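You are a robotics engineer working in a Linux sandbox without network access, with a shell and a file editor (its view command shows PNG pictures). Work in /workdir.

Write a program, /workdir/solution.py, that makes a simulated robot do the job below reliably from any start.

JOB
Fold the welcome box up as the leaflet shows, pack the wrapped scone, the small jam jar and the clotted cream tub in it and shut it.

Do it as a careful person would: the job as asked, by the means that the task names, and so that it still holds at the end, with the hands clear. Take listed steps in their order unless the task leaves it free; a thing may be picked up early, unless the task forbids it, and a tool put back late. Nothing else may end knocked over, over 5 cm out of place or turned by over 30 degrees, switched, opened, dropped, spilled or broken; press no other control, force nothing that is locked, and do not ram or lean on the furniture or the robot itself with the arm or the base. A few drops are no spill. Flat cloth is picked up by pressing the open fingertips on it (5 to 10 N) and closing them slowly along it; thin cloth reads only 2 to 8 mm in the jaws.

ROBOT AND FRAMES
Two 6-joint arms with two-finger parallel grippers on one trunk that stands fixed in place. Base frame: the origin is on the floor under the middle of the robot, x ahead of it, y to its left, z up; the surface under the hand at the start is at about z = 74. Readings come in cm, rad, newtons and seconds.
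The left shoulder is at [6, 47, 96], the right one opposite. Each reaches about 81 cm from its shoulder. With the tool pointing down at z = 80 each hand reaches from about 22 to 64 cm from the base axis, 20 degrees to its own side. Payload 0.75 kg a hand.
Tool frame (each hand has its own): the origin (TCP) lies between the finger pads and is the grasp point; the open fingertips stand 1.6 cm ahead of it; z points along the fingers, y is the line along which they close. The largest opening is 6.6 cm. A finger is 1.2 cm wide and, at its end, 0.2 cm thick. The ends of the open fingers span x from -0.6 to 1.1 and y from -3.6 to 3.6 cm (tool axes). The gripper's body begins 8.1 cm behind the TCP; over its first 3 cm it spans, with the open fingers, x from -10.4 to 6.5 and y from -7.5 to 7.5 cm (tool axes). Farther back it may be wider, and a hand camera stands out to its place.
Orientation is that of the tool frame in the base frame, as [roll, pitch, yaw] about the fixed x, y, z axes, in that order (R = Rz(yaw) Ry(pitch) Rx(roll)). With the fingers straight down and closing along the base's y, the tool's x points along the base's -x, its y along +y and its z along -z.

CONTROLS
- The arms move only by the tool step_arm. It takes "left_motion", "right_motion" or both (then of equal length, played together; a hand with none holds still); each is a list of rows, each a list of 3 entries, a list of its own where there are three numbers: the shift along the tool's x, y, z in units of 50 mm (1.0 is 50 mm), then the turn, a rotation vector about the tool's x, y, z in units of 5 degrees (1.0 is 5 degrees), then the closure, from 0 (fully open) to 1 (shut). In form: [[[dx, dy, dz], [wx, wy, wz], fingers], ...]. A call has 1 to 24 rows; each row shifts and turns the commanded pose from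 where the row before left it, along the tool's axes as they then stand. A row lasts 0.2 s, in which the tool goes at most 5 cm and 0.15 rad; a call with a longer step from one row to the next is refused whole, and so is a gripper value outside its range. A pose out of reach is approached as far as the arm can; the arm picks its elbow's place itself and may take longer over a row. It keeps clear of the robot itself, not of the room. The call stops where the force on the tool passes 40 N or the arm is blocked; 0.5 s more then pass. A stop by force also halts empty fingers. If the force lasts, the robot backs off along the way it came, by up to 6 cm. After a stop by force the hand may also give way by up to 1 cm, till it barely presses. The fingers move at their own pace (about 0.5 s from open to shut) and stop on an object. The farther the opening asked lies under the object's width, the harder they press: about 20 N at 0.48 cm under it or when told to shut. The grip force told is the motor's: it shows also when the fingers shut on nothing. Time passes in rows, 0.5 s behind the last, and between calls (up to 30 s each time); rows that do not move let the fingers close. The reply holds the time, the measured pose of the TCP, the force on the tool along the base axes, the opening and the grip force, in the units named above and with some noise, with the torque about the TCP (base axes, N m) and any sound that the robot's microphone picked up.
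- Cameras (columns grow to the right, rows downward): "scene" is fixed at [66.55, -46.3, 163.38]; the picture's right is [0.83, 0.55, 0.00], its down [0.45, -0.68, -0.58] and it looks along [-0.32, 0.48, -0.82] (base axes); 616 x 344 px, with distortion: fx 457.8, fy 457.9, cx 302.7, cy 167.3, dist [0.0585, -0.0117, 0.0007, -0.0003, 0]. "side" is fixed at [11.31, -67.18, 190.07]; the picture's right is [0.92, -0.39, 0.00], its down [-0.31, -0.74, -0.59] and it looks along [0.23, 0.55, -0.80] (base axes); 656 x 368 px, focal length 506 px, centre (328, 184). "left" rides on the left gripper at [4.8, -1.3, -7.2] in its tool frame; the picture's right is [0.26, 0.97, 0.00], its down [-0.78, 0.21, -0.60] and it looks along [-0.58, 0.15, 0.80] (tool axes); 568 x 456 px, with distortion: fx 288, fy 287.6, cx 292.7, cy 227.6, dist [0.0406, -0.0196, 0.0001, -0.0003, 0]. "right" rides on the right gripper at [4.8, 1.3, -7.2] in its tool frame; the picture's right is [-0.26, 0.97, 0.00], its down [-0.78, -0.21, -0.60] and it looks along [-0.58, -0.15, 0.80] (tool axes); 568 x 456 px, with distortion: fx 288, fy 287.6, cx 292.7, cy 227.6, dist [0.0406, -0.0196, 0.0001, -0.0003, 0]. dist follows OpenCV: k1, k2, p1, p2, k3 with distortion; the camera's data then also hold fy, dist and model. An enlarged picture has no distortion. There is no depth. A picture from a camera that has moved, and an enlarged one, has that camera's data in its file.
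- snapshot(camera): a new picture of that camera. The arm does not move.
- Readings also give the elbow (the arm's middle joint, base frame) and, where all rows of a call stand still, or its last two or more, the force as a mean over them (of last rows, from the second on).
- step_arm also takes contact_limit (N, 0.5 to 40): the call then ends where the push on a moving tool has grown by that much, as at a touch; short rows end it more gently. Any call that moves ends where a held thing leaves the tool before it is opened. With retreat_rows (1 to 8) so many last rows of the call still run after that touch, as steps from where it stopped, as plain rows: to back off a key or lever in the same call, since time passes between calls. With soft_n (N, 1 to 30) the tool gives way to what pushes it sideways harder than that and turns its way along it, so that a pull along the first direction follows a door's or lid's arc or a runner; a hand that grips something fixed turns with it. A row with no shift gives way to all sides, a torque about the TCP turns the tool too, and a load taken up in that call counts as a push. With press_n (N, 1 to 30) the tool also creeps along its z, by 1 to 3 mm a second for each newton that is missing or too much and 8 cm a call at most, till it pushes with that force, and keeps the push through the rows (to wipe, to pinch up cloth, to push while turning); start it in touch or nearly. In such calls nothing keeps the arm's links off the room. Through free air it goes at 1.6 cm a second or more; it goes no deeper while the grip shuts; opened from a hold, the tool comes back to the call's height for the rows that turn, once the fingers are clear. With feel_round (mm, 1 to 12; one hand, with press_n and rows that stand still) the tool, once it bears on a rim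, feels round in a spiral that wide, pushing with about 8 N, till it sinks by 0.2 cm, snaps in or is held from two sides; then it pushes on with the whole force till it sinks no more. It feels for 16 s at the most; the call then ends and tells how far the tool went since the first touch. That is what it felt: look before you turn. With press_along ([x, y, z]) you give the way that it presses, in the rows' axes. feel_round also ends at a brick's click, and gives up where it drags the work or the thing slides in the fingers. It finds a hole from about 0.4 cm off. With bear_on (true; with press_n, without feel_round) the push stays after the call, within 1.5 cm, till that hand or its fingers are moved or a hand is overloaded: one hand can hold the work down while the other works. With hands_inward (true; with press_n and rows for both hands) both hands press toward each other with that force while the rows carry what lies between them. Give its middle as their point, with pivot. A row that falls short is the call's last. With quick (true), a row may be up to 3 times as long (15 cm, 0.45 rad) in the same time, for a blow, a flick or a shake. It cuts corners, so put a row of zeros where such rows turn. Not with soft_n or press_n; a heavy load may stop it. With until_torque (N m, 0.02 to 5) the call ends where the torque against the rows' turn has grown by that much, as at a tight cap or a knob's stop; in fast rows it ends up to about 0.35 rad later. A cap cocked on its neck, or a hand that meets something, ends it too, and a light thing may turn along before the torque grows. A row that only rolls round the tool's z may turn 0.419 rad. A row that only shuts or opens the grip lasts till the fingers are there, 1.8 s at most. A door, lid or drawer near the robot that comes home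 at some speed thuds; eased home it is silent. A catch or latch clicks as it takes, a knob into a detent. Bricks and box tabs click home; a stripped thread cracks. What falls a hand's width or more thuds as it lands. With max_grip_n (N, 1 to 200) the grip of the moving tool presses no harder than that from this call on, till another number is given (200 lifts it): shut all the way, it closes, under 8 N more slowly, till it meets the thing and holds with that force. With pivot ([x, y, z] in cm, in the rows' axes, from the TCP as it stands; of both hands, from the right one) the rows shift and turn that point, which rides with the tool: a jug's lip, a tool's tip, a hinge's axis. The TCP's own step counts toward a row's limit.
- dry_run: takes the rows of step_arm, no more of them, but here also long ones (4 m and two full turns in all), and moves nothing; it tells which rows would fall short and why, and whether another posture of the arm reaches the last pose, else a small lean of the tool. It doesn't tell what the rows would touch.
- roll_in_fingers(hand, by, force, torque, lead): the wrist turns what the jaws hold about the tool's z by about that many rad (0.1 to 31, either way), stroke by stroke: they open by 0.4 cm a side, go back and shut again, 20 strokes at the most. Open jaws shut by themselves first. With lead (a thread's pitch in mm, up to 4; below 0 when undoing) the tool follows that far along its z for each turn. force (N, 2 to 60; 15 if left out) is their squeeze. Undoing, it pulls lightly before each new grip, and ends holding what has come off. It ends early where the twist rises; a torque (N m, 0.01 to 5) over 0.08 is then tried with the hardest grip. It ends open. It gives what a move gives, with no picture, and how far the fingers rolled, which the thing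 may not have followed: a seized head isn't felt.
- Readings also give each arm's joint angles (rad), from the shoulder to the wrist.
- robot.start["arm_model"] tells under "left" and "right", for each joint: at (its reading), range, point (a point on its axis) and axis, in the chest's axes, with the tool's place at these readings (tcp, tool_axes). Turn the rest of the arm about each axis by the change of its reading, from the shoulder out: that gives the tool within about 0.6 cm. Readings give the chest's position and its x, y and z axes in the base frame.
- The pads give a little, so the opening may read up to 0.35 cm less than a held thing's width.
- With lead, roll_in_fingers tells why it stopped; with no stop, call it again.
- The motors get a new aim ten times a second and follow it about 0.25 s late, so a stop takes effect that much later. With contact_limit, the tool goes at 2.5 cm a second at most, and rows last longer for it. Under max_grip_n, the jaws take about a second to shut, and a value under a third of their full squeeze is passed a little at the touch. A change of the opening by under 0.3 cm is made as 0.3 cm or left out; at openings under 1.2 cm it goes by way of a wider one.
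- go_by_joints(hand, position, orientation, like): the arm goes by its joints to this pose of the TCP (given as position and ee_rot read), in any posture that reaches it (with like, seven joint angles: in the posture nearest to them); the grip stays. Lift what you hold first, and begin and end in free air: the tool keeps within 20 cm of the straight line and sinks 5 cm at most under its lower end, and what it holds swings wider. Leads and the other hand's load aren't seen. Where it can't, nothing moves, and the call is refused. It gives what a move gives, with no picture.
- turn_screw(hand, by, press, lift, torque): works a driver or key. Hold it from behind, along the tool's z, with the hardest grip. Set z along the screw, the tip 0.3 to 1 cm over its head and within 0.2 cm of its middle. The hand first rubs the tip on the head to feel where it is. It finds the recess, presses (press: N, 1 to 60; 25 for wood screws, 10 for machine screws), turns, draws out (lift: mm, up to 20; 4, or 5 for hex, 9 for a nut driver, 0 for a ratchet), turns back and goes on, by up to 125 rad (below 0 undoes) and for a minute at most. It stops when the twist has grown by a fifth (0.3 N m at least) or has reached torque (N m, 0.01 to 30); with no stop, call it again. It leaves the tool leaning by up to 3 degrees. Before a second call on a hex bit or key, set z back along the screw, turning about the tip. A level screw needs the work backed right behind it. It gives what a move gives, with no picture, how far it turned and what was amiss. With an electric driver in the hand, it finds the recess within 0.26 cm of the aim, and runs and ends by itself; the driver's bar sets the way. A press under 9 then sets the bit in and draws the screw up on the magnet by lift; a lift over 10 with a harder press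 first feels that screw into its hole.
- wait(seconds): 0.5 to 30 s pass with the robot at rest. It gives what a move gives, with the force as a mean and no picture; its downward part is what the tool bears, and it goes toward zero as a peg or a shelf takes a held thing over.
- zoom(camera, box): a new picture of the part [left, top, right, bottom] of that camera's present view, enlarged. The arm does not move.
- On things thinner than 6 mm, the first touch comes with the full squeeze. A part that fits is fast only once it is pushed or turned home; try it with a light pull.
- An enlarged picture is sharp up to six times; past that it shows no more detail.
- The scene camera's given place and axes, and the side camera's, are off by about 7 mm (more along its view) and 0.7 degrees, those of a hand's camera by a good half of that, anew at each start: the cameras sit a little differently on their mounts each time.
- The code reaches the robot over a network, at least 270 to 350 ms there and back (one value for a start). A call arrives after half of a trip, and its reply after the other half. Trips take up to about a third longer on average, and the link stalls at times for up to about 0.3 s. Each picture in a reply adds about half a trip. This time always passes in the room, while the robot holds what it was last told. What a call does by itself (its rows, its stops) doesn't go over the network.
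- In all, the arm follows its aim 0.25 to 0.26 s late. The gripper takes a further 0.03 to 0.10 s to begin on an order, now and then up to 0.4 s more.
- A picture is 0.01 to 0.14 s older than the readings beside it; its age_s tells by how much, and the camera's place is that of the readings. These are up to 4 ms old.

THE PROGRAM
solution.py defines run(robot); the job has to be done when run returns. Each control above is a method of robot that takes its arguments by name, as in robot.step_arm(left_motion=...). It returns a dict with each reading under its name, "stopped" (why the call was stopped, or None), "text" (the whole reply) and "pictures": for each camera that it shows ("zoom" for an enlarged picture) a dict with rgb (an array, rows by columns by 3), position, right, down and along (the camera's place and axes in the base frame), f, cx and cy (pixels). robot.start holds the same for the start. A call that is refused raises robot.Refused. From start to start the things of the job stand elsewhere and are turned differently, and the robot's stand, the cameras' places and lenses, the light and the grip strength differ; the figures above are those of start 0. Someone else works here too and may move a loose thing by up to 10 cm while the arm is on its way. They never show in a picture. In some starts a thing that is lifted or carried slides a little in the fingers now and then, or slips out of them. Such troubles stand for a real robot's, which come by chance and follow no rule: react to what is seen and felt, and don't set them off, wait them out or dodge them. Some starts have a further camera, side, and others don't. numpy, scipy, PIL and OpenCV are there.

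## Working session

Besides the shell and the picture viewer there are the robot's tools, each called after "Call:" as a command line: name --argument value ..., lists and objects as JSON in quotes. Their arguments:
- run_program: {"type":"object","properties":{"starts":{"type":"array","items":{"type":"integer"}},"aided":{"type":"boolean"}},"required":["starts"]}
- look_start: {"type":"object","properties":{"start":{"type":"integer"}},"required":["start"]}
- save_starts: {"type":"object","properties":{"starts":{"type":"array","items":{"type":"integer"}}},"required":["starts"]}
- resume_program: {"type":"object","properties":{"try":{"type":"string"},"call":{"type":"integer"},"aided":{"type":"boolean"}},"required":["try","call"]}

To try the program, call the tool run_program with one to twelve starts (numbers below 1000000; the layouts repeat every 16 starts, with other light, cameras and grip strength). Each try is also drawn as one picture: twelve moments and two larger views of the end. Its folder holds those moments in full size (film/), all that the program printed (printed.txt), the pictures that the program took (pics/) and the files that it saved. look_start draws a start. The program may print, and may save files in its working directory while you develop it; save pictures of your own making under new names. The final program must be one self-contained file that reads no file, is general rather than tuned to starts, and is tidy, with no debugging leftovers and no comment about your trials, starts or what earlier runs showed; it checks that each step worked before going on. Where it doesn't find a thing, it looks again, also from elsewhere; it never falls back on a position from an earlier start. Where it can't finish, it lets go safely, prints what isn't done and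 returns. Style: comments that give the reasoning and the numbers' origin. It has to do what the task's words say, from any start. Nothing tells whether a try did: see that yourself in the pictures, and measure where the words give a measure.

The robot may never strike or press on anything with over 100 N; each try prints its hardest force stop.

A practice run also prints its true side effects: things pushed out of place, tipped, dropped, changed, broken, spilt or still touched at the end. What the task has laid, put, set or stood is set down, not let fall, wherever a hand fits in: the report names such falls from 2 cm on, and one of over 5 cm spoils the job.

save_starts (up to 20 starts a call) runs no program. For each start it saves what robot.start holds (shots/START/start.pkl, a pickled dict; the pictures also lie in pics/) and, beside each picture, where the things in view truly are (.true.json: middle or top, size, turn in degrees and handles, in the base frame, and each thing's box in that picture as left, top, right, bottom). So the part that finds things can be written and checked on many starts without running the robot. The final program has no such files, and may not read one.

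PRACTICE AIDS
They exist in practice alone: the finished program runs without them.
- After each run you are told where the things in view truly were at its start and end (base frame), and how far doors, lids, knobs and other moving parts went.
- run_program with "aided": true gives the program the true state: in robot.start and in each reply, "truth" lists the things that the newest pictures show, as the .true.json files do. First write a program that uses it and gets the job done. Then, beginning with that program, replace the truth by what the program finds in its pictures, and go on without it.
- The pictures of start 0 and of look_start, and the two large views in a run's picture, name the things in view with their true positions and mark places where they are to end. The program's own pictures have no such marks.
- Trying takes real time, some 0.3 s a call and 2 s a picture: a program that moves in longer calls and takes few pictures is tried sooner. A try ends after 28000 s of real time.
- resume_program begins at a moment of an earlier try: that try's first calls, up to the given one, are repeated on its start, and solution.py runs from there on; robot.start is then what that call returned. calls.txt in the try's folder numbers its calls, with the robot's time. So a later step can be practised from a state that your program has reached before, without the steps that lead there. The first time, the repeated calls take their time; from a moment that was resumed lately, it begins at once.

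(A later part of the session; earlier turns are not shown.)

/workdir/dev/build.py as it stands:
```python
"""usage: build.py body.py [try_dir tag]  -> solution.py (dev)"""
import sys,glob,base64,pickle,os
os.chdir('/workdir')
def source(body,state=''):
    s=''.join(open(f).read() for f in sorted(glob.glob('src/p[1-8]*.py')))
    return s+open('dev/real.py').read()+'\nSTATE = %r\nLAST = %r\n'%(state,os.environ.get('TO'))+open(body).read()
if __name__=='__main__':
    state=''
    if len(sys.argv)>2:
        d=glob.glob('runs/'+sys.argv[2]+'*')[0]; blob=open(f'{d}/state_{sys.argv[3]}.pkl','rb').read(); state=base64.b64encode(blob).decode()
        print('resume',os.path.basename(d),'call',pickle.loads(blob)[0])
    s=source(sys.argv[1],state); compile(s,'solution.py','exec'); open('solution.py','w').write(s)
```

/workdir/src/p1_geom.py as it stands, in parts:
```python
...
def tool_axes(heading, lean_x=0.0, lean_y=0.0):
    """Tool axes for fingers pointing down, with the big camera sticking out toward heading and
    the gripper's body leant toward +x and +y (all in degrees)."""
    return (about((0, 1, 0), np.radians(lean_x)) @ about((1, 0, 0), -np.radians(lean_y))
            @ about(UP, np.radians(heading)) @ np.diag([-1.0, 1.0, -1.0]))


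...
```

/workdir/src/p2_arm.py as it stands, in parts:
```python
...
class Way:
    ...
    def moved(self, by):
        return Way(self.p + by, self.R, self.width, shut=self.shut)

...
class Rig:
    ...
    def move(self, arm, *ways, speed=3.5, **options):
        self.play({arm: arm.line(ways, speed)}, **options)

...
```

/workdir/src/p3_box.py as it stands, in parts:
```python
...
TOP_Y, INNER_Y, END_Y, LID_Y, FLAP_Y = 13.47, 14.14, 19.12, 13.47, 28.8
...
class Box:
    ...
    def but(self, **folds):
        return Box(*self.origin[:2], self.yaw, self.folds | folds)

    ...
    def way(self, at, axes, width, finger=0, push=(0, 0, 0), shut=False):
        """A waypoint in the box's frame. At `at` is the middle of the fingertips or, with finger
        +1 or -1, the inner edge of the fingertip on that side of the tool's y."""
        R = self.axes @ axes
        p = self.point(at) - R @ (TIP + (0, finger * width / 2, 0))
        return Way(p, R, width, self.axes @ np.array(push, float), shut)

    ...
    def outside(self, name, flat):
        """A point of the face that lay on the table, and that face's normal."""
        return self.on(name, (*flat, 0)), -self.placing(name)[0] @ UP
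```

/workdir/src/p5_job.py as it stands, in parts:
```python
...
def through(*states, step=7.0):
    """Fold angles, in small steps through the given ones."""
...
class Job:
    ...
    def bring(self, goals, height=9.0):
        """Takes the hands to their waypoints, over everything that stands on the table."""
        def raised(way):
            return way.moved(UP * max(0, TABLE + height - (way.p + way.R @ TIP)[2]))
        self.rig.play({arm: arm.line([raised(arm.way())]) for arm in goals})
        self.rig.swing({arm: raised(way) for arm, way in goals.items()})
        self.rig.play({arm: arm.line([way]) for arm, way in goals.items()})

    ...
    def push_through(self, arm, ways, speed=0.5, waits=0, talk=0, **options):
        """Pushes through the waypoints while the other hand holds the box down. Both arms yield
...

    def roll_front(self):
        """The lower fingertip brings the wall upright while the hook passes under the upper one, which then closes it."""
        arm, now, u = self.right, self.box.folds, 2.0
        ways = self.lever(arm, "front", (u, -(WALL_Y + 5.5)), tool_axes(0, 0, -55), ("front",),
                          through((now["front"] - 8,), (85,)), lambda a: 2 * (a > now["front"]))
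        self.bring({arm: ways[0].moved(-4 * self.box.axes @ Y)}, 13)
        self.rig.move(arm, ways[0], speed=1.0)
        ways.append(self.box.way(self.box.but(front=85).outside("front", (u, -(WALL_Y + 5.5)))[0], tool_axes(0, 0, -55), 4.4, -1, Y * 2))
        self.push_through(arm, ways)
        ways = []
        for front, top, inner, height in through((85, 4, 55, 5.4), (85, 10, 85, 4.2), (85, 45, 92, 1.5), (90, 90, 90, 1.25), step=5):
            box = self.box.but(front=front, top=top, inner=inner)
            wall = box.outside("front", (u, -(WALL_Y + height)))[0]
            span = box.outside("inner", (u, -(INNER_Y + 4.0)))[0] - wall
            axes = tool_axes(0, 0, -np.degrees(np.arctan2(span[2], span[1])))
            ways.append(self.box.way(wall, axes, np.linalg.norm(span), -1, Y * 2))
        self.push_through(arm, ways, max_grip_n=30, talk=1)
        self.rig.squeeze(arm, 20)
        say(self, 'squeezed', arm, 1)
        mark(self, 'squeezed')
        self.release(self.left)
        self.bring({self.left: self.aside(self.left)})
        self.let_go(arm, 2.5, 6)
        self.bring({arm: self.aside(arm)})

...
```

Call:
resume_program --try "runs/045_start5" --call 206 --aided true

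```text
start 5: the program crashed; ended at 450 s after 10 calls; force stops 1, the hardest at 40 N; side effects: cream tea box is still touched; cream tea box roll is still touched; cream tea box inner is still touched; picture: runs/046_start5/film.png
truly, at the start (base frame, cm): welcome box middle [44.8, 3.0, 74.1], turned -6.0 degrees; wrapped scone middle [61.6, -16.2, 75.5], turned 135.0 degrees; welcome box inside top [44.8, 3.2, 74.3], turned -6.0 degrees; small jam jar middle [44.7, -21.6, 75.6], turned 63.0 degrees; clotted cream tub middle [38.3, -30.2, 75.3], turned -17.0 degrees; welcome box left side middle [33.6, 4.3, 74.1], turned to -0.0 degrees (shut 90.0, open 0.0); welcome box left back ear middle [34.8, 15.0, 74.1], turned to 0.0 degrees (shut 90.0, open 0.0); welcome box back wall middle [46.0, 13.8, 74.1], turned to -0.0 degrees (shut 90.0, open 0.0); welcome box left front ear middle [32.4, -6.4, 74.1], turned to -0.0 degrees (shut 90.0, open 0.0); welcome box front wall middle [43.6, -7.7, 74.1], turned to -0.0 degrees (shut 90.0, open 0.0); welcome box inner wall middle [43.0, -13.6, 74.1], turned to -0.0 degrees (shut 90.0, open 0.0); welcome box left lid wing middle [37.0, 25.5, 74.1], turned to 0.0 degrees (shut 90.0, open 0.0); welcome box wall top middle [43.3, -10.7, 74.1], turned to -0.0 degrees (shut 90.0, open 0.0); welcome box lid middle [47.2, 24.0, 74.1], turned to 0.0 degrees (shut 90.0, open 0.0); welcome box right side middle [56.1, 1.8, 74.1], turned to -0.0 degrees (shut 90.0, open 0.0); welcome box right back ear middle [57.2, 12.5, 74.1], turned to 0.0 degrees (shut 90.0, open 0.0)
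truly, at the end (base frame, cm): welcome box middle [37.8, -5.7, 74.1], turned 2.0 degrees; wrapped scone middle [61.6, -16.2, 75.5], turned 135.0 degrees; welcome box inside top [37.8, -5.5, 74.3], turned 2.0 degrees; small jam jar middle [54.7, -24.9, 75.6], turned 53.0 degrees; clotted cream tub middle [54.3, -15.9, 75.3], turned -12.0 degrees; welcome box inner wall middle [37.9, -10.2, 81.0], turned to 54.0 degrees (shut 90.0, open 0.0); welcome box wall top middle [38.0, -12.7, 79.7], turned to 2.5 degrees (shut 90.0, open 0.0); welcome box front wall middle [38.0, -13.3, 76.8], turned to 101.5 degrees (shut 90.0, open 0.0); welcome box right front ear middle [45.6, -11.1, 77.3], turned to 138.2 degrees (shut 90.0, open 0.0); welcome box left back ear middle [30.8, 2.4, 77.6], turned to 81.9 degrees (shut 90.0, open 0.0); welcome box left side middle [28.2, -5.9, 76.7], turned to 69.9 degrees (shut 90.0, open 0.0); welcome box back wall middle [37.5, 5.2, 74.1], turned to 0.0 degrees (shut 90.0, open 0.0); welcome box left front ear middle [30.3, -11.6, 77.3], turned to 136.0 degrees (shut 90.0, open 0.0); welcome box right back ear middle [44.4, 2.9, 77.6], turned to 79.0 degrees (shut 90.0, open 0.0); welcome box right side middle [47.3, -5.4, 76.7], turned to 71.2 degrees (shut 90.0, open 0.0); welcome box lid middle [37.2, 15.4, 74.1], turned to -0.0 degrees (shut 90.0, open 0.0)
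truly, parts that move: welcome box left side turns from 90 (shut) to 0 (open) degrees: -0 at the start, -0.5 to 145.8 on the way, 69.9 at the end; welcome box left back ear turns from 90 (shut) to 0 (open) degrees: 0 at the start, -26.6 to 141 on the way, 81.9 at the end; welcome box back wall turns from 90 (shut) to 0 (open) degrees: -0 at the start, -1.7 to 4.3 on the way, 0 at the end; welcome box left front ear turns from 90 (shut) to 0 (open) degrees: -0 at the start, -26.6 to 144.4 on the way, 136 at the end; welcome box front wall turns from 90 (shut) to 0 (open) degrees: -0 at the start, -0 to 101.7 on the way, 101.5 at the end; welcome box inner wall turns from 90 (shut) to 0 (open) degrees: -0 at the start, -0 to 93.5 on the way, 54 at the end; welcome box left lid wing turns from 90 (shut) to 0 (open) degrees: 0 at the start, 0 to 0.6 on the way, 0.6 at the end; welcome box wall top turns from 90 (shut) to 0 (open) degrees: -0 at the start, -0 to 13.3 on the way, 2.5 at the end
[roll call 206 t=428]
pushed [-0.1 -0.1 -0.3] tip[2.06, -8.56, 6.33] F[2, 1, 8] w4.37 box(37.8 -5.7 1.3 t0) front=88 inner=53 ns=81 nfe=89 fs=76 ffe=89
w4.6 [-8.2  6.3] 0 tip[2.02, -4.56, 9.23] F[-9, -7, 5] w4.66 box(37.8 -5.7 1.8 t0) front=91 inner=53 ns=80 nfe=97 fs=76 ffe=94
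w4.6 [-7.7  6.2] 0 tip[2.06, -4.0, 8.71] F[-14, -9, 24] w4.51 box(37.8 -5.7 1.8 t0) front=95 inner=53 ns=78 nfe=122 fs=75 ffe=111
w4.5 [-7.6  6.2] 0 tip[2.07, -3.64, 8.34] F[-18, -10, 27] w4.51 box(37.8 -5.7 1.8 t0) front=96 top=2 inner=55 ns=77 nfe=125 fs=74 ffe=117
   STOP stopped in row 3 (right hand): the force on the tool passed its limit at 40 N (the readings are from after the stop); the commanded pose is now the measured one
Traceback (most recent call last):
  File "solution.py", line 915, in run
    true_look(j); j.at = f.__name__; mark(j, j.at); f(j); say(j, 'END ' + j.at)
                                                    ~^^^
  File "solution.py", line 899, in roll
    j.roll_front()
    ~~~~~~~~~~~~^^
  File "solution.py", line 707, in roll_front
    self.push_through(arm, ways, max_grip_n=30, talk=1)
    ~~~~~~~~~~~~~~~~~^^^^^^^^^^^^^^^^^^^^^^^^^^^^^^^^^^
  File "solution.py", line 592, in push_through
    self.rig.play({arm: steps, holder: [(holder.q, holder.closure, hold - push * (1, 1, 0))
    ~~~~~~~~~~~~~^^^^^^^^^^^^^^^^^^^^^^^^^^^^^^^^^^^^^^^^^^^^^^^^^^^^^^^^^^^^^^^^^^^^^^^^^^
  File "solution.py", line 280, in play
    raise Stopped(reply["stopped"])
<run_path>.Stopped: stopped in row 3 (right hand): the force on the tool passed its limit at 40 N (the readings are from after the stop); the commanded pose is now the measured one
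```

```bash
cd /workdir; python3 - <<'E'
s=open('src/p5_job.py').read()
a=s.index("    def roll_front("); b=s.index("        self.push_through(arm, ways, max_grip_n=30, talk=1)")
s=s[:a]+'''    def roll_front(self):
        """One fingertip, which does not slip, brings the wall up and the hook over the ears. Then the fingers shut on both walls."""
        arm, now, u, ways = self.right, self.box.folds, 2.0, []
        for front, top, inner, lean, width in through((now["front"] - 5, now["top"], now["inner"] - 5, 28, 5.4), (52, 6, 76, 25, 5.4), (83, 6, 76, 20, 5.4),
                                                      (85, 10, 90, 15, 5.4), (85, 35, 90, 8, 5.4), (87, 60, 90, 3, 3.1), (90, 90, 90, 0, 1.3), step=5):
            at = self.box.but(front=front, top=top, inner=inner).outside("inner", (u, -(INNER_Y + 4.0)))[0]
            ways.append(self.box.way(at, tool_axes(0, 0, -lean), width, 1))
        self.bring({arm: ways[0].moved(-2 * self.box.axes @ Y)}, 13)
        self.rig.move(arm, ways[0], speed=1.0)
'''+s[b:]
open('src/p5_job.py','w').write(s)
E
TO=roll python3 dev/build.py dev/body.py 045 roll
```

```text
resume 045_start5 call 206
```

Call:
resume_program --try "runs/045_start5" --call 206 --aided true

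```text
start 5: the program crashed; ended at 459 s after 19 calls; force stops 1, the hardest at 40 N; side effects: cream tea box is still touched; cream tea box front is still touched; cream tea box inner is still touched; picture: runs/047_start5/film.png
truly, at the start (base frame, cm): welcome box middle [44.8, 3.0, 74.1], turned -6.0 degrees; wrapped scone middle [61.6, -16.2, 75.5], turned 135.0 degrees; welcome box inside top [44.8, 3.2, 74.3], turned -6.0 degrees; small jam jar middle [44.7, -21.6, 75.6], turned 63.0 degrees; clotted cream tub middle [38.3, -30.2, 75.3], turned -17.0 degrees; welcome box left side middle [33.6, 4.3, 74.1], turned to -0.0 degrees (shut 90.0, open 0.0); welcome box left back ear middle [34.8, 15.0, 74.1], turned to 0.0 degrees (shut 90.0, open 0.0); welcome box back wall middle [46.0, 13.8, 74.1], turned to -0.0 degrees (shut 90.0, open 0.0); welcome box left front ear middle [32.4, -6.4, 74.1], turned to -0.0 degrees (shut 90.0, open 0.0); welcome box front wall middle [43.6, -7.7, 74.1], turned to -0.0 degrees (shut 90.0, open 0.0); welcome box inner wall middle [43.0, -13.6, 74.1], turned to -0.0 degrees (shut 90.0, open 0.0); welcome box left lid wing middle [37.0, 25.5, 74.1], turned to 0.0 degrees (shut 90.0, open 0.0); welcome box wall top middle [43.3, -10.7, 74.1], turned to -0.0 degrees (shut 90.0, open 0.0); welcome box lid middle [47.2, 24.0, 74.1], turned to 0.0 degrees (shut 90.0, open 0.0); welcome box right side middle [56.1, 1.8, 74.1], turned to -0.0 degrees (shut 90.0, open 0.0); welcome box right back ear middle [57.2, 12.5, 74.1], turned to 0.0 degrees (shut 90.0, open 0.0)
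truly, at the end (base frame, cm): welcome box middle [37.8, -5.7, 74.1], turned 1.0 degrees; wrapped scone middle [61.6, -16.2, 75.5], turned 135.0 degrees; welcome box inside top [37.8, -5.6, 74.3], turned 1.0 degrees; small jam jar middle [54.7, -24.9, 75.6], turned 53.0 degrees; clotted cream tub middle [54.3, -15.9, 75.3], turned -12.0 degrees; welcome box inner wall middle [37.9, -11.3, 79.4], turned to 98.2 degrees (shut 90.0, open 0.0); welcome box wall top middle [38.0, -13.8, 79.8], turned to 8.5 degrees (shut 90.0, open 0.0); welcome box front wall middle [38.0, -13.9, 76.8], turned to 90.0 degrees (shut 90.0, open 0.0); welcome box right front ear middle [44.0, -13.4, 77.1], turned to 89.9 degrees (shut 90.0, open 0.0); welcome box left back ear middle [31.5, 2.4, 77.2], turned to 81.9 degrees (shut 90.0, open 0.0); welcome box left side middle [28.8, -5.9, 76.8], turned to 81.5 degrees (shut 90.0, open 0.0); welcome box back wall middle [37.6, 5.1, 74.1], turned to 0.0 degrees (shut 90.0, open 0.0); welcome box left front ear middle [31.8, -13.7, 77.2], turned to 90.1 degrees (shut 90.0, open 0.0); welcome box right side middle [46.8, -5.5, 76.8], turned to 83.5 degrees (shut 90.0, open 0.0); welcome box right back ear middle [43.7, 2.8, 77.1], turned to 79.0 degrees (shut 90.0, open 0.0); welcome box lid middle [37.3, 15.4, 74.1], turned to -0.0 degrees (shut 90.0, open 0.0)
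truly, parts that move: welcome box left side turns from 90 (shut) to 0 (open) degrees: -0 at the start, -0 to 82.9 on the way, 81.5 at the end; welcome box left back ear turns from 90 (shut) to 0 (open) degrees: 0 at the start, 0 to 81.9 on the way, 81.9 at the end; welcome box back wall turns from 90 (shut) to 0 (open) degrees: -0 at the start, -0 to -0 on the way, 0 at the end; welcome box left front ear turns from 90 (shut) to 0 (open) degrees: -0 at the start, -0 to 96 on the way, 90.1 at the end; welcome box front wall turns from 90 (shut) to 0 (open) degrees: -0 at the start, -0 to 91.3 on the way, 90 at the end; welcome box inner wall turns from 90 (shut) to 0 (open) degrees: -0 at the start, -0 to 98.2 on the way, 98.2 at the end; welcome box left lid wing turns from 90 (shut) to 0 (open) degrees: 0 at the start, 0 to 0 on the way, 0 at the end; welcome box wall top turns from 90 (shut) to 0 (open) degrees: -0 at the start, -0 to 8.6 on the way, 8.5 at the end
.41 box(37.8 -5.7 1.2 t0) front=68 top=7 inner=83 ns=81 nfe=85 fs=76 ffe=83
w5.4 [-9.9  5.4] 0 tip[1.99, -4.75, 7.16] F[-10, -7, 3] w5.42 box(37.8 -5.7 1.2 t0) front=76 top=7 inner=86 ns=81 nfe=86 fs=76 ffe=87
w5.4 [-9.4  5.2] 1 tip[1.98, -4.23, 6.83] F[-10, -7, 6] w5.46 box(37.8 -5.7 1.2 t0) front=81 top=7 inner=86 ns=81 nfe=88 fs=76 ffe=94
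w5.4 [-9.   4.9] 3 tip[1.99, -3.64, 6.39] F[-10, -4, 10] w5.54 box(37.8 -5.7 1.2 t0) front=86 top=7 inner=86 ns=81 nfe=89 fs=77 ffe=102
w5.4 [-8.9  4.7] 5 tip[1.99, -3.47, 6.05] F[-9, -1, 16] w5.62 box(37.8 -5.7 1.2 t0) front=88 top=7 inner=88 ns=81 nfe=89 fs=79 ffe=104
w5.4 [-8.7  4.6] 5 tip[1.98, -3.17, 5.67] F[-9, 1, 16] w5.65 box(37.8 -5.7 1.2 t0) front=91 top=7 inner=90 ns=81 nfe=92 fs=81 ffe=109
w4.4 [-8.2  4.6] 14 tip[1.97, -3.19, 5.44] F[-12, 0, 22] w5.08 box(37.8 -5.7 1.2 t0) front=91 top=4 inner=95 ns=80 nfe=95 fs=82 ffe=110
w3.4 [-8.2  4.6] 21 tip[2.01, -3.37, 5.21] F[-18, -8, 28] w4.84 box(37.8 -5.7 1.2 t0) front=91 top=5 inner=97 ns=81 nfe=96 fs=84 ffe=110
   STOP stopped in row 3 (right hand): the force on the tool passed its limit at 40 N (the readings are from after the stop); the commanded pose is now the measured one
Traceback (most recent call last):
  File "solution.py", line 908, in run
    true_look(j); j.at = f.__name__; mark(j, j.at); f(j); say(j, 'END ' + j.at)
                                                    ~^^^
  File "solution.py", line 892, in roll
    j.roll_front()
    ~~~~~~~~~~~~^^
  File "solution.py", line 700, in roll_front
    self.push_through(arm, ways, max_grip_n=30, talk=1)
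    ~~~~~~~~~~~~~~~~~^^^^^^^^^^^^^^^^^^^^^^^^^^^^^^^^^^
  File "solution.py", line 592, in push_through
    self.rig.play({arm: steps, holder: [(holder.q, holder.closure, hold - push * (1, 1, 0))
    ~~~~~~~~~~~~~^^^^^^^^^^^^^^^^^^^^^^^^^^^^^^^^^^^^^^^^^^^^^^^^^^^^^^^^^^^^^^^^^^^^^^^^^^
  File "solution.py", line 280, in play
    raise Stopped(reply["stopped"])
<run_path>.Stopped: stopped in row 3 (right hand): the force on the tool passed its limit at 40 N (the readings are from after the stop); the commanded pose is now the measured one
```

```bash
cd /workdir; ls; ls src dev runs | head -150
```

```text
__pycache__
dev
pics
runs
shots
solution.py
src
start0
dev:
an_calib.py
an_calib2.py
an_fric.py
an_joint.py
an_lay.py
an_margin.py
an_out.py
an_outline.py
an_tips.py
an_tips2.py
an_top.py
arm0.py
arm1.py
blank_mosaic.npy
body.py
build.py
cam.py
env.py
go.py
kin.py
lsim.py
mk.sh
mont.py
real.py

runs:
002_start6
003_start0
004_start0
004_start13
005_start1
006_start13
006_start5
007_start13
008_start13
009_start13
010_start13
011_start13
012_start5
013_start5
014_start5
015_start5
016_start5
017_start5
018_start5
019_start5
020_start5
021_start5
022_start13
022_start5
023_start5
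024_start5
025_start5
026_start5
027_start5
028_start5
029_start5
030_start5
031_start5
032_start5
033_start5
034_start5
035_start5
036_start5
037_start5
038_start5
039_start5
040_start5
041_start5
042_start5
043_start5
044_start5
045_start5
046_start5
047_start5

src:
p1_geom.py
p2_arm.py
p3_box.py
p5_job.py
```

```bash
cd /workdir; cat src/p1_geom.py src/p2_arm.py src/p3_box.py
```

```text
import cv2
import numpy as np
from scipy import ndimage
from scipy.optimize import least_squares
from scipy.spatial.transform import Rotation

TABLE = 74.0
UP = np.array([0.0, 0.0, 1.0])


class Trouble(Exception):
    """A step did not work, and trying it again did not help."""


# ---------------------------------------------------------------- geometry

def unit(v):
    v = np.asarray(v, float)
    return v / np.linalg.norm(v)


def cross(a, b):
    return np.array([a[1] * b[2] - a[2] * b[1], a[2] * b[0] - a[0] * b[2], a[0] * b[1] - a[1] * b[0]])


def about(axis, angle):
    """The rotation by angle (rad) about a unit axis."""
    x, y, z = axis
    c, s = np.cos(angle), np.sin(angle)
    k = 1 - c
    return np.array([[c + k * x * x, k * x * y - s * z, k * x * z + s * y],
                     [k * x * y + s * z, c + k * y * y, k * y * z - s * x],
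                     [k * x * z - s * y, k * y * z + s * x, c + k * z * z]])


def from_vector(w):
    angle = np.linalg.norm(w)
    return about(np.asarray(w) / angle, angle) if angle > 1e-12 else np.eye(3)


def to_vector(R):
    return Rotation.from_matrix(R).as_rotvec()


def nearest_rotation(M):
    u, _, vt = np.linalg.svd(np.asarray(M, float))
    return u @ vt


def sind(a):
    return np.sin(np.radians(a))


def cosd(a):
    return np.cos(np.radians(a))


def tool_axes(heading, lean_x=0.0, lean_y=0.0):
    """Tool axes for fingers pointing down, with the big camera sticking out toward heading and
    the gripper's body leant toward +x and +y (all in degrees)."""
    return (about((0, 1, 0), np.radians(lean_x)) @ about((1, 0, 0), -np.radians(lean_y))
            @ about(UP, np.radians(heading)) @ np.diag([-1.0, 1.0, -1.0]))


class Chain:
    """One arm's kinematics. The third of the seven joints told is a dummy that never turns."""

    USED = [0, 1, 3, 4, 5, 6]

    def __init__(self, model, chest):
        self.q0 = np.array(model["at"])[self.USED]
        self.limits = np.array(model["range"])[self.USED]
        self.points = np.array(model["point"])[self.USED] + chest
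        self.axes = np.array([unit(model["axis"][j]) for j in self.USED])
        self.p0 = np.array(model["tcp"]) + chest
        self.R0 = nearest_rotation(np.array(model["tool_axes"]).T)

    def links(self, q):
        """The tool's place and axes, and each joint's point and axis."""
        R, t = np.eye(3), np.zeros(3)
        points, axes = np.empty((6, 3)), np.empty((6, 3))
        for j in range(6):
            points[j], axes[j] = R @ self.points[j] + t, R @ self.axes[j]
            R = R @ about(self.axes[j], q[j] - self.q0[j])
            t = points[j] - R @ self.points[j]
        return R @ self.p0 + t, R @ self.R0, points, axes

    def pose(self, q):
        return self.links(q)[:2]

    def solve(self, p, R, q):
        """Damped Newton steps from q; gives the joint angles and what is left of the error (cm)."""
        q = np.array(q, float)
        for _ in range(60):
            at, axes_at, points, axes = self.links(q)
            # A radian counts as 20 cm, the length of the hand.
            error = np.r_[p - at, 20 * to_vector(R @ axes_at.T)]
            if np.linalg.norm(error) < 2e-3:
                break
            J = np.vstack([np.cross(axes, at - points).T, 20 * axes.T])
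            step = np.linalg.solve(J.T @ J + 0.2 * np.eye(6), J.T @ error)
            q = np.clip(q + step * min(1, 0.4 / (np.abs(step).max() + 1e-9)), *self.limits.T)
        return q, np.linalg.norm(error)


# ---------------------------------------------------------------- arms

OPEN = 6.6
# The middle of the fingers' ends in the tool frame, and a fingertip's thickness.
TIP = np.array([0.3, 0.0, 1.65])
TIP_THICK = 0.18
# The joints' stiffness (N cm / rad), and the lag (rad) by which they trail their aim against friction.
STIFFNESS = np.array([15000.0, 20000.0, 35000.0, 4500.0, 12000.0, 1500.0])
FRICTION = np.array([0.0025, 0.017, 0.0077, 0.0025, 0.0033, 0.0025])


class Way:
    """A waypoint: the tool's pose, the opening (cm) and the force (N) to push with."""

    def __init__(self, p, R, width, push=(0, 0, 0), shut=False):
        self.p, self.R, self.width, self.shut = np.array(p, float), R, width, shut
        self.push = np.array(push, float)

    def moved(self, by):
        return Way(self.p + by, self.R, self.width, shut=self.shut)

    def back(self, by):
        return self.moved(-by * self.R[:, 2])


class Arm:
    """One arm: where it is wanted, and the aim that its soft joints need to get there."""

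    def __init__(self, name, start):
        self.name = name
        self.side = 1 if name == "left" else -1
        self.chain = Chain(start["arm_model"][name], np.round(start["chest position"]))
        self.zero = np.zeros(6)           # true joint angles less their readings
        self.q = self.chain.q0.copy()     # the readings wanted
        self.read = self.q.copy()
        self.width, self.closure, self.push = OPEN, 0.0, np.zeros(3)
        # At the start the robot aims straight down, and the hand hangs about 0.5 cm under that aim.
        self.aim = (self.chain.p0 + 0.5 * UP, tool_axes(0))
        self.loaded = self.q.copy()
        self.sense = np.zeros(6)          # the way each joint last went, -1 to 1
        self.trim = np.zeros(6)           # a measured correction of the aim
        self.command = self.q.copy()      # the joint angles aimed at
        self.checks = 1                   # how often the robot's own aim was checked against the readings

    def pose(self, q=None):
        return self.chain.pose((self.read if q is None else q) + self.zero)

    def tip(self):
        p, R = self.pose()
        return p + R @ TIP

    def way(self):
        return Way(*self.pose(self.q), self.width, self.push, self.closure == 1 and self.width > 0)

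    def solve(self, way, q):
        q, error = self.chain.solve(way.p, way.R, q + self.zero)
        return q - self.zero, error

    def posture(self, way):
        """Joint angles for a pose with the wrist bent the usual way, or None if out of reach."""
        to = way.p - 20 * way.R[:, 2] - self.chain.points[1]
        waist = np.arctan2(-self.side * to[1], to[0])
        for roll in (0.0, 2.0, -2.0):
            seed = np.array([waist * np.sign(self.chain.q0[0]), 0.5, 1.2, 0.0, 1.3, roll])
            q, error = self.solve(way, seed)
            if error < 0.05 and q[4] > 0:
                return q
        return None

    def row(self, q, closure, push):
        """The step_arm row that brings the joints to q while the fingertips push with that force."""
        p, R, points, axes = self.chain.links(q)
        loaded = q + np.cross(axes, p + R @ TIP - points) @ push / STIFFNESS
        self.sense = np.clip(self.sense + (loaded - self.loaded) / 0.0005, -1, 1)
        # The motors make up for most of the arm's weight. What is left bends each joint in
        # proportion to the weight's lever (cm), which also adds to the shoulder's friction.
        hand = p - 14 * R[:, 2]
        lever = [cross(at - points[j], UP) @ axes[j]
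                 for j, at in ((1, hand), (1, points[2]), (2, hand), (5, hand - 9 * R[:, 0]))]
        sag = 1e-3 * np.array([0, 0.24 * lever[0] + 0.2 * lever[1], 0.12 * lever[2], 0, 0, 0.4 * lever[3]])
        friction = FRICTION + np.array([0, 3e-4 * (abs(lever[0]) - 40), 0, 0, 0, 0])
        self.command = loaded + sag + self.sense * friction + self.trim
        p, R = self.chain.pose(self.command)
        p0, R0 = self.aim
        shift, turn = R0.T @ (p - p0), to_vector(R0.T @ R)
        shift *= min(1, 4.95 / (np.linalg.norm(shift) + 1e-9))
        turn *= min(1, 0.148 / (np.linalg.norm(turn) + 1e-9))
        self.aim = (p0 + R0 @ shift, R0 @ from_vector(turn))
        self.q, self.loaded, self.closure, self.push = q, loaded, closure, push
        return [(shift / 5).tolist(), np.degrees(turn / 5).tolist(), float(np.clip(closure, 0, 1))]

    def line(self, ways, speed=3.5):
        """Steps (q, closure, push) along straight lines through the waypoints; speed in cm a row."""
        steps, q, last, closure = [], self.q, self.way(), self.closure
        for way in ways:
            turn = to_vector(last.R.T @ way.R)
            goal = 1.0 if way.shut else 1 - way.width / OPEN
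            count = int(np.ceil(max(np.linalg.norm(way.p - last.p) / speed,
                                    np.linalg.norm(turn) / min(0.12, 0.04 + 0.05 * speed),
                                    np.linalg.norm(way.push - last.push) / 4, abs(goal - closure) / 0.35, 1e-3)))
            for f in np.arange(1, count + 1) / count:
                q, error = self.solve(Way(last.p + f * (way.p - last.p), last.R @ from_vector(f * turn), 0), q)
                if error > 0.15:
                    raise Trouble(f"the {self.name} hand cannot reach {np.round(way.p).tolist()}")
                steps.append((q, closure + f * (goal - closure), last.push + f * (way.push - last.push)))
            last, closure = way, goal
        self.width = last.width
        return steps

    def swing(self, way):
        """Steps to a waypoint with all joints turning evenly, for long moves through free air."""
        q = self.posture(way)
        if q is None:
            raise Trouble(f"the {self.name} hand cannot reach {np.round(way.p).tolist()}")
        poses = [self.chain.pose(self.q + f * (q - self.q)) for f in np.linspace(0, 1, 9)]
        count = int(np.ceil(8 * max(max(np.linalg.norm(b[0] - a[0]) / 4.0,
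                                        np.linalg.norm(to_vector(a[1].T @ b[1])) / 0.135)
                                    for a, b in zip(poses, poses[1:])) + 1e-3))
        goal = 1.0 if way.shut else 1 - way.width / OPEN
        self.width = way.width
        return [(self.q + f * (q - self.q), self.closure + f * (goal - self.closure), np.zeros(3))
                for f in np.arange(1, count + 1) / count]


class Stopped(Exception):
    """The robot ended a move early."""


class Rig:
    """Both arms."""

    def __init__(self, robot):
        self.robot, self.reply = robot, robot.start
        self.left, self.right = Arm("left", robot.start), Arm("right", robot.start)
        self.arms = (self.left, self.right)

    def took(self, reply):
        self.reply = reply
        for arm in self.arms:
            # The angles are told to 0.001 rad, 0.05 cm at the hand; the hand's place is told more finely.
            q = np.array(reply[arm.name + "_joint angles"])[Chain.USED]
            p, _, points, axes = arm.chain.links(q)
            J = np.cross(axes, p - points).T
            arm.read = q + J.T @ np.linalg.solve(J @ J.T + 400 * np.eye(3), self.measured(arm)[0] - p)
        return reply

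    def opening(self, arm):
        return self.reply[arm.name + "_width"]

    def force(self, arm):
        return np.array(self.reply[arm.name + "_wrist_force"])

    def measured(self, arm):
        """The tool's pose as the robot reads it."""
        return (np.array(self.reply[arm.name + "_position"]),
                Rotation.from_euler("xyz", self.reply[arm.name + "_ee_rot"]).as_matrix())

    def restart(self, arm):
        """After a move that ended early, the robot aims at about where the hand is."""
        arm.aim, arm.q, arm.loaded = self.measured(arm), arm.read.copy(), arm.read.copy()
        arm.push, arm.sense, arm.checks = np.zeros(3), np.zeros(6), 0

    def play(self, paths, **options):
        """Plays {arm: steps} together; the shorter path waits at its end."""
        count = max(map(len, paths.values()))
        for first in range(0, count, 24):
            rows = {arm.name + "_motion": [arm.row(*steps[min(k, len(steps) - 1)])
                                           for k in range(first, min(count, first + 24))]
                    for arm, steps in paths.items()}
            reply = self.took(self.robot.step_arm(**rows, **options))
            short = [key for key in reply if "out of reach" in key]
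            if reply["stopped"]:
                for arm in self.arms:
                    self.restart(arm)
                raise Stopped(reply["stopped"])
            if short:
                for arm in paths:
                    self.restart(arm)
                raise Stopped(f"{short[0]}: {reply[short[0]]}")

    def move(self, arm, *ways, speed=3.5, **options):
        self.play({arm: arm.line(ways, speed)}, **options)

    def swing(self, goals):
        for arm in goals:
            arm.trim[:] = 0
        self.play({arm: arm.swing(way) for arm, way in goals.items()})
        for arm in goals:
            # Rows only tell changes. In free air, the readings show what the robot aims at.
            arm.checks = min(arm.checks + 1, 4)
            (p0, R0), (p, R) = arm.aim, arm.chain.pose(arm.command + arm.read - arm.q)
            arm.aim = (p0 + (p - p0) / arm.checks, R0 @ from_vector(to_vector(R0.T @ R) / arm.checks))

    def rest(self, seconds):
        self.took(self.robot.wait(seconds=seconds))

    def settle(self, arm, tolerance=0.15):
        """In free air: corrects the aim by what the readings show."""
        if np.linalg.norm(arm.pose(arm.q)[0] - arm.pose()[0]) > tolerance:
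            arm.trim += np.clip(arm.q - arm.read, -0.02, 0.02)
            self.play({arm: [(arm.q, arm.closure, arm.push)]})

    def squeeze(self, arm, newtons):
        """Shuts the fingers on something with this force and gives their opening."""
        self.play({arm: [(arm.q, 1.0, arm.push)] * 6}, max_grip_n=newtons)
        arm.width = self.opening(arm)
        return arm.width


# ---------------------------------------------------------------- the box

# The box's frame stands on the table under the middle of its base: x across the box, away from
# the robot, y toward the lid. Outlines are those of the flat blank, in cm.
BOARD = 0.3
AXIS_Z = 0.14
SIDE_X, WALL_Y, EAR_Y, WING_X = 8.65, 8.17, 7.82, 8.19
TOP_Y, INNER_Y, END_Y, LID_Y, FLAP_Y = 13.47, 14.14, 19.12, 13.47, 28.8
SIDE_HEIGHT, WALL_HEIGHT, WING_WIDTH, FLAP_WIDTH = 5.13, 5.3, 4.38, 4.3


def mirrored(half):
    return half + [(-x, y) for x, y in half[::-1]]


def make_panels():
    """name: (parent, outline, a point of the crease, the direction from the crease into the panel)"""
    panels = {
        "base": (None, mirrored([(SIDE_X, -WALL_Y), (SIDE_X, WALL_Y)]), None, None),
        "front": ("base", mirrored([(8.66, -TOP_Y), (8.66, -WALL_Y)]), (0, -WALL_Y), (0, -1)),
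        "top": ("front", mirrored([(8.28, -INNER_Y), (8.28, -TOP_Y)]), (0, -TOP_Y), (0, -1)),
        "inner": ("top", mirrored([(7.95, -END_Y), (8.25, -INNER_Y)]), (0, -INNER_Y), (0, -1)),
        "back": ("base", mirrored([(8.55, WALL_Y), (8.55, LID_Y)]), (0, WALL_Y), (0, 1)),
        "lid": ("back", mirrored([(WING_X, LID_Y), (WING_X, FLAP_Y)]), (0, LID_Y), (0, 1)),
        "flap": ("lid", mirrored([(7.68, FLAP_Y), (6.5, 33.1)]), (0, FLAP_Y), (0, 1)),
    }
    wing = [(WING_X, 14.0), (8.95, 14.2), (9.86, 14.77), (10.79, 15.78), (11.69, 17.17), (12.56, 18.9),
            (12.56, 26.25), (WING_X, 27.95)]
    side = [(SIDE_X, -EAR_Y), (13.78, -EAR_Y), (13.78, EAR_Y), (SIDE_X, EAR_Y)]
    ear = [(8.9, EAR_Y), (13.59, EAR_Y), (13.59, 11.71), (12.56, 13.73), (8.9, 13.73)]
    for s, name in ((-1, "near"), (1, "far")):
        panels[name + " side"] = ("base", [(s * x, y) for x, y in side[::s]], (s * SIDE_X, 0), (s, 0))
        panels[name + " wing"] = ("lid", [(s * x, y) for x, y in wing[::s]], (s * WING_X, 0), (s, 0))
        for e, end in ((-1, "front"), (1, "back")):
            panels[f"{name} {end} ear"] = (name + " side", [(s * x, e * y) for x, y in ear[::s * e]],
                                           (0, e * EAR_Y), (0, e))
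    return panels


PANELS = make_panels()
NEAR_FAR = {-1: "near", 1: "far"}
FRONT_BACK = {-1: "front", 1: "back"}


class Box:
    """Where the box stands and how far each crease is folded (degrees)."""

    def __init__(self, x, y, yaw, folds=None):
        self.origin, self.yaw = np.array([x, y, TABLE]), yaw
        self.axes = about(UP, np.radians(yaw))
        self.folds = dict.fromkeys(PANELS, 0.0) | (folds or {})

    def but(self, **folds):
        return Box(*self.origin[:2], self.yaw, self.folds | folds)

    def point(self, at):
        return self.origin + np.asarray(at, float) @ self.axes.T

    def local(self, p):
        return (np.asarray(p, float) - self.origin) @ self.axes

    def placing(self, name):
        """(R, t) that carry the panel from the flat blank to its place in the box's frame."""
        parent, _, crease, out = PANELS[name]
        if parent is None:
            return np.eye(3), np.zeros(3)
        R, t = self.placing(parent)
        turn, pivot = about((out[1], -out[0], 0), np.radians(self.folds[name])), np.array([*crease, AXIS_Z])
        return R @ turn, t + R @ (pivot - turn @ pivot)

    def on(self, name, flat):
        """Points given on the flat blank, in the box's frame."""
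        R, t = self.placing(name)
        return np.asarray(flat, float) @ R.T + t

    def way(self, at, axes, width, finger=0, push=(0, 0, 0), shut=False):
        """A waypoint in the box's frame. At `at` is the middle of the fingertips or, with finger
        +1 or -1, the inner edge of the fingertip on that side of the tool's y."""
        R = self.axes @ axes
        p = self.point(at) - R @ (TIP + (0, finger * width / 2, 0))
        return Way(p, R, width, self.axes @ np.array(push, float), shut)

    def touch(self, at, normal, axes, width, finger=0, newtons=0.0):
        """A waypoint at which a corner of the fingertip, 1 cm wide, bears on a face."""
        return self.way(at + normal * 0.5 * abs(normal @ axes[:, 0]), axes, width, finger, -normal * newtons)

    def outside(self, name, flat):
        """A point of the face that lay on the table, and that face's normal."""
        return self.on(name, (*flat, 0)), -self.placing(name)[0] @ UP
```

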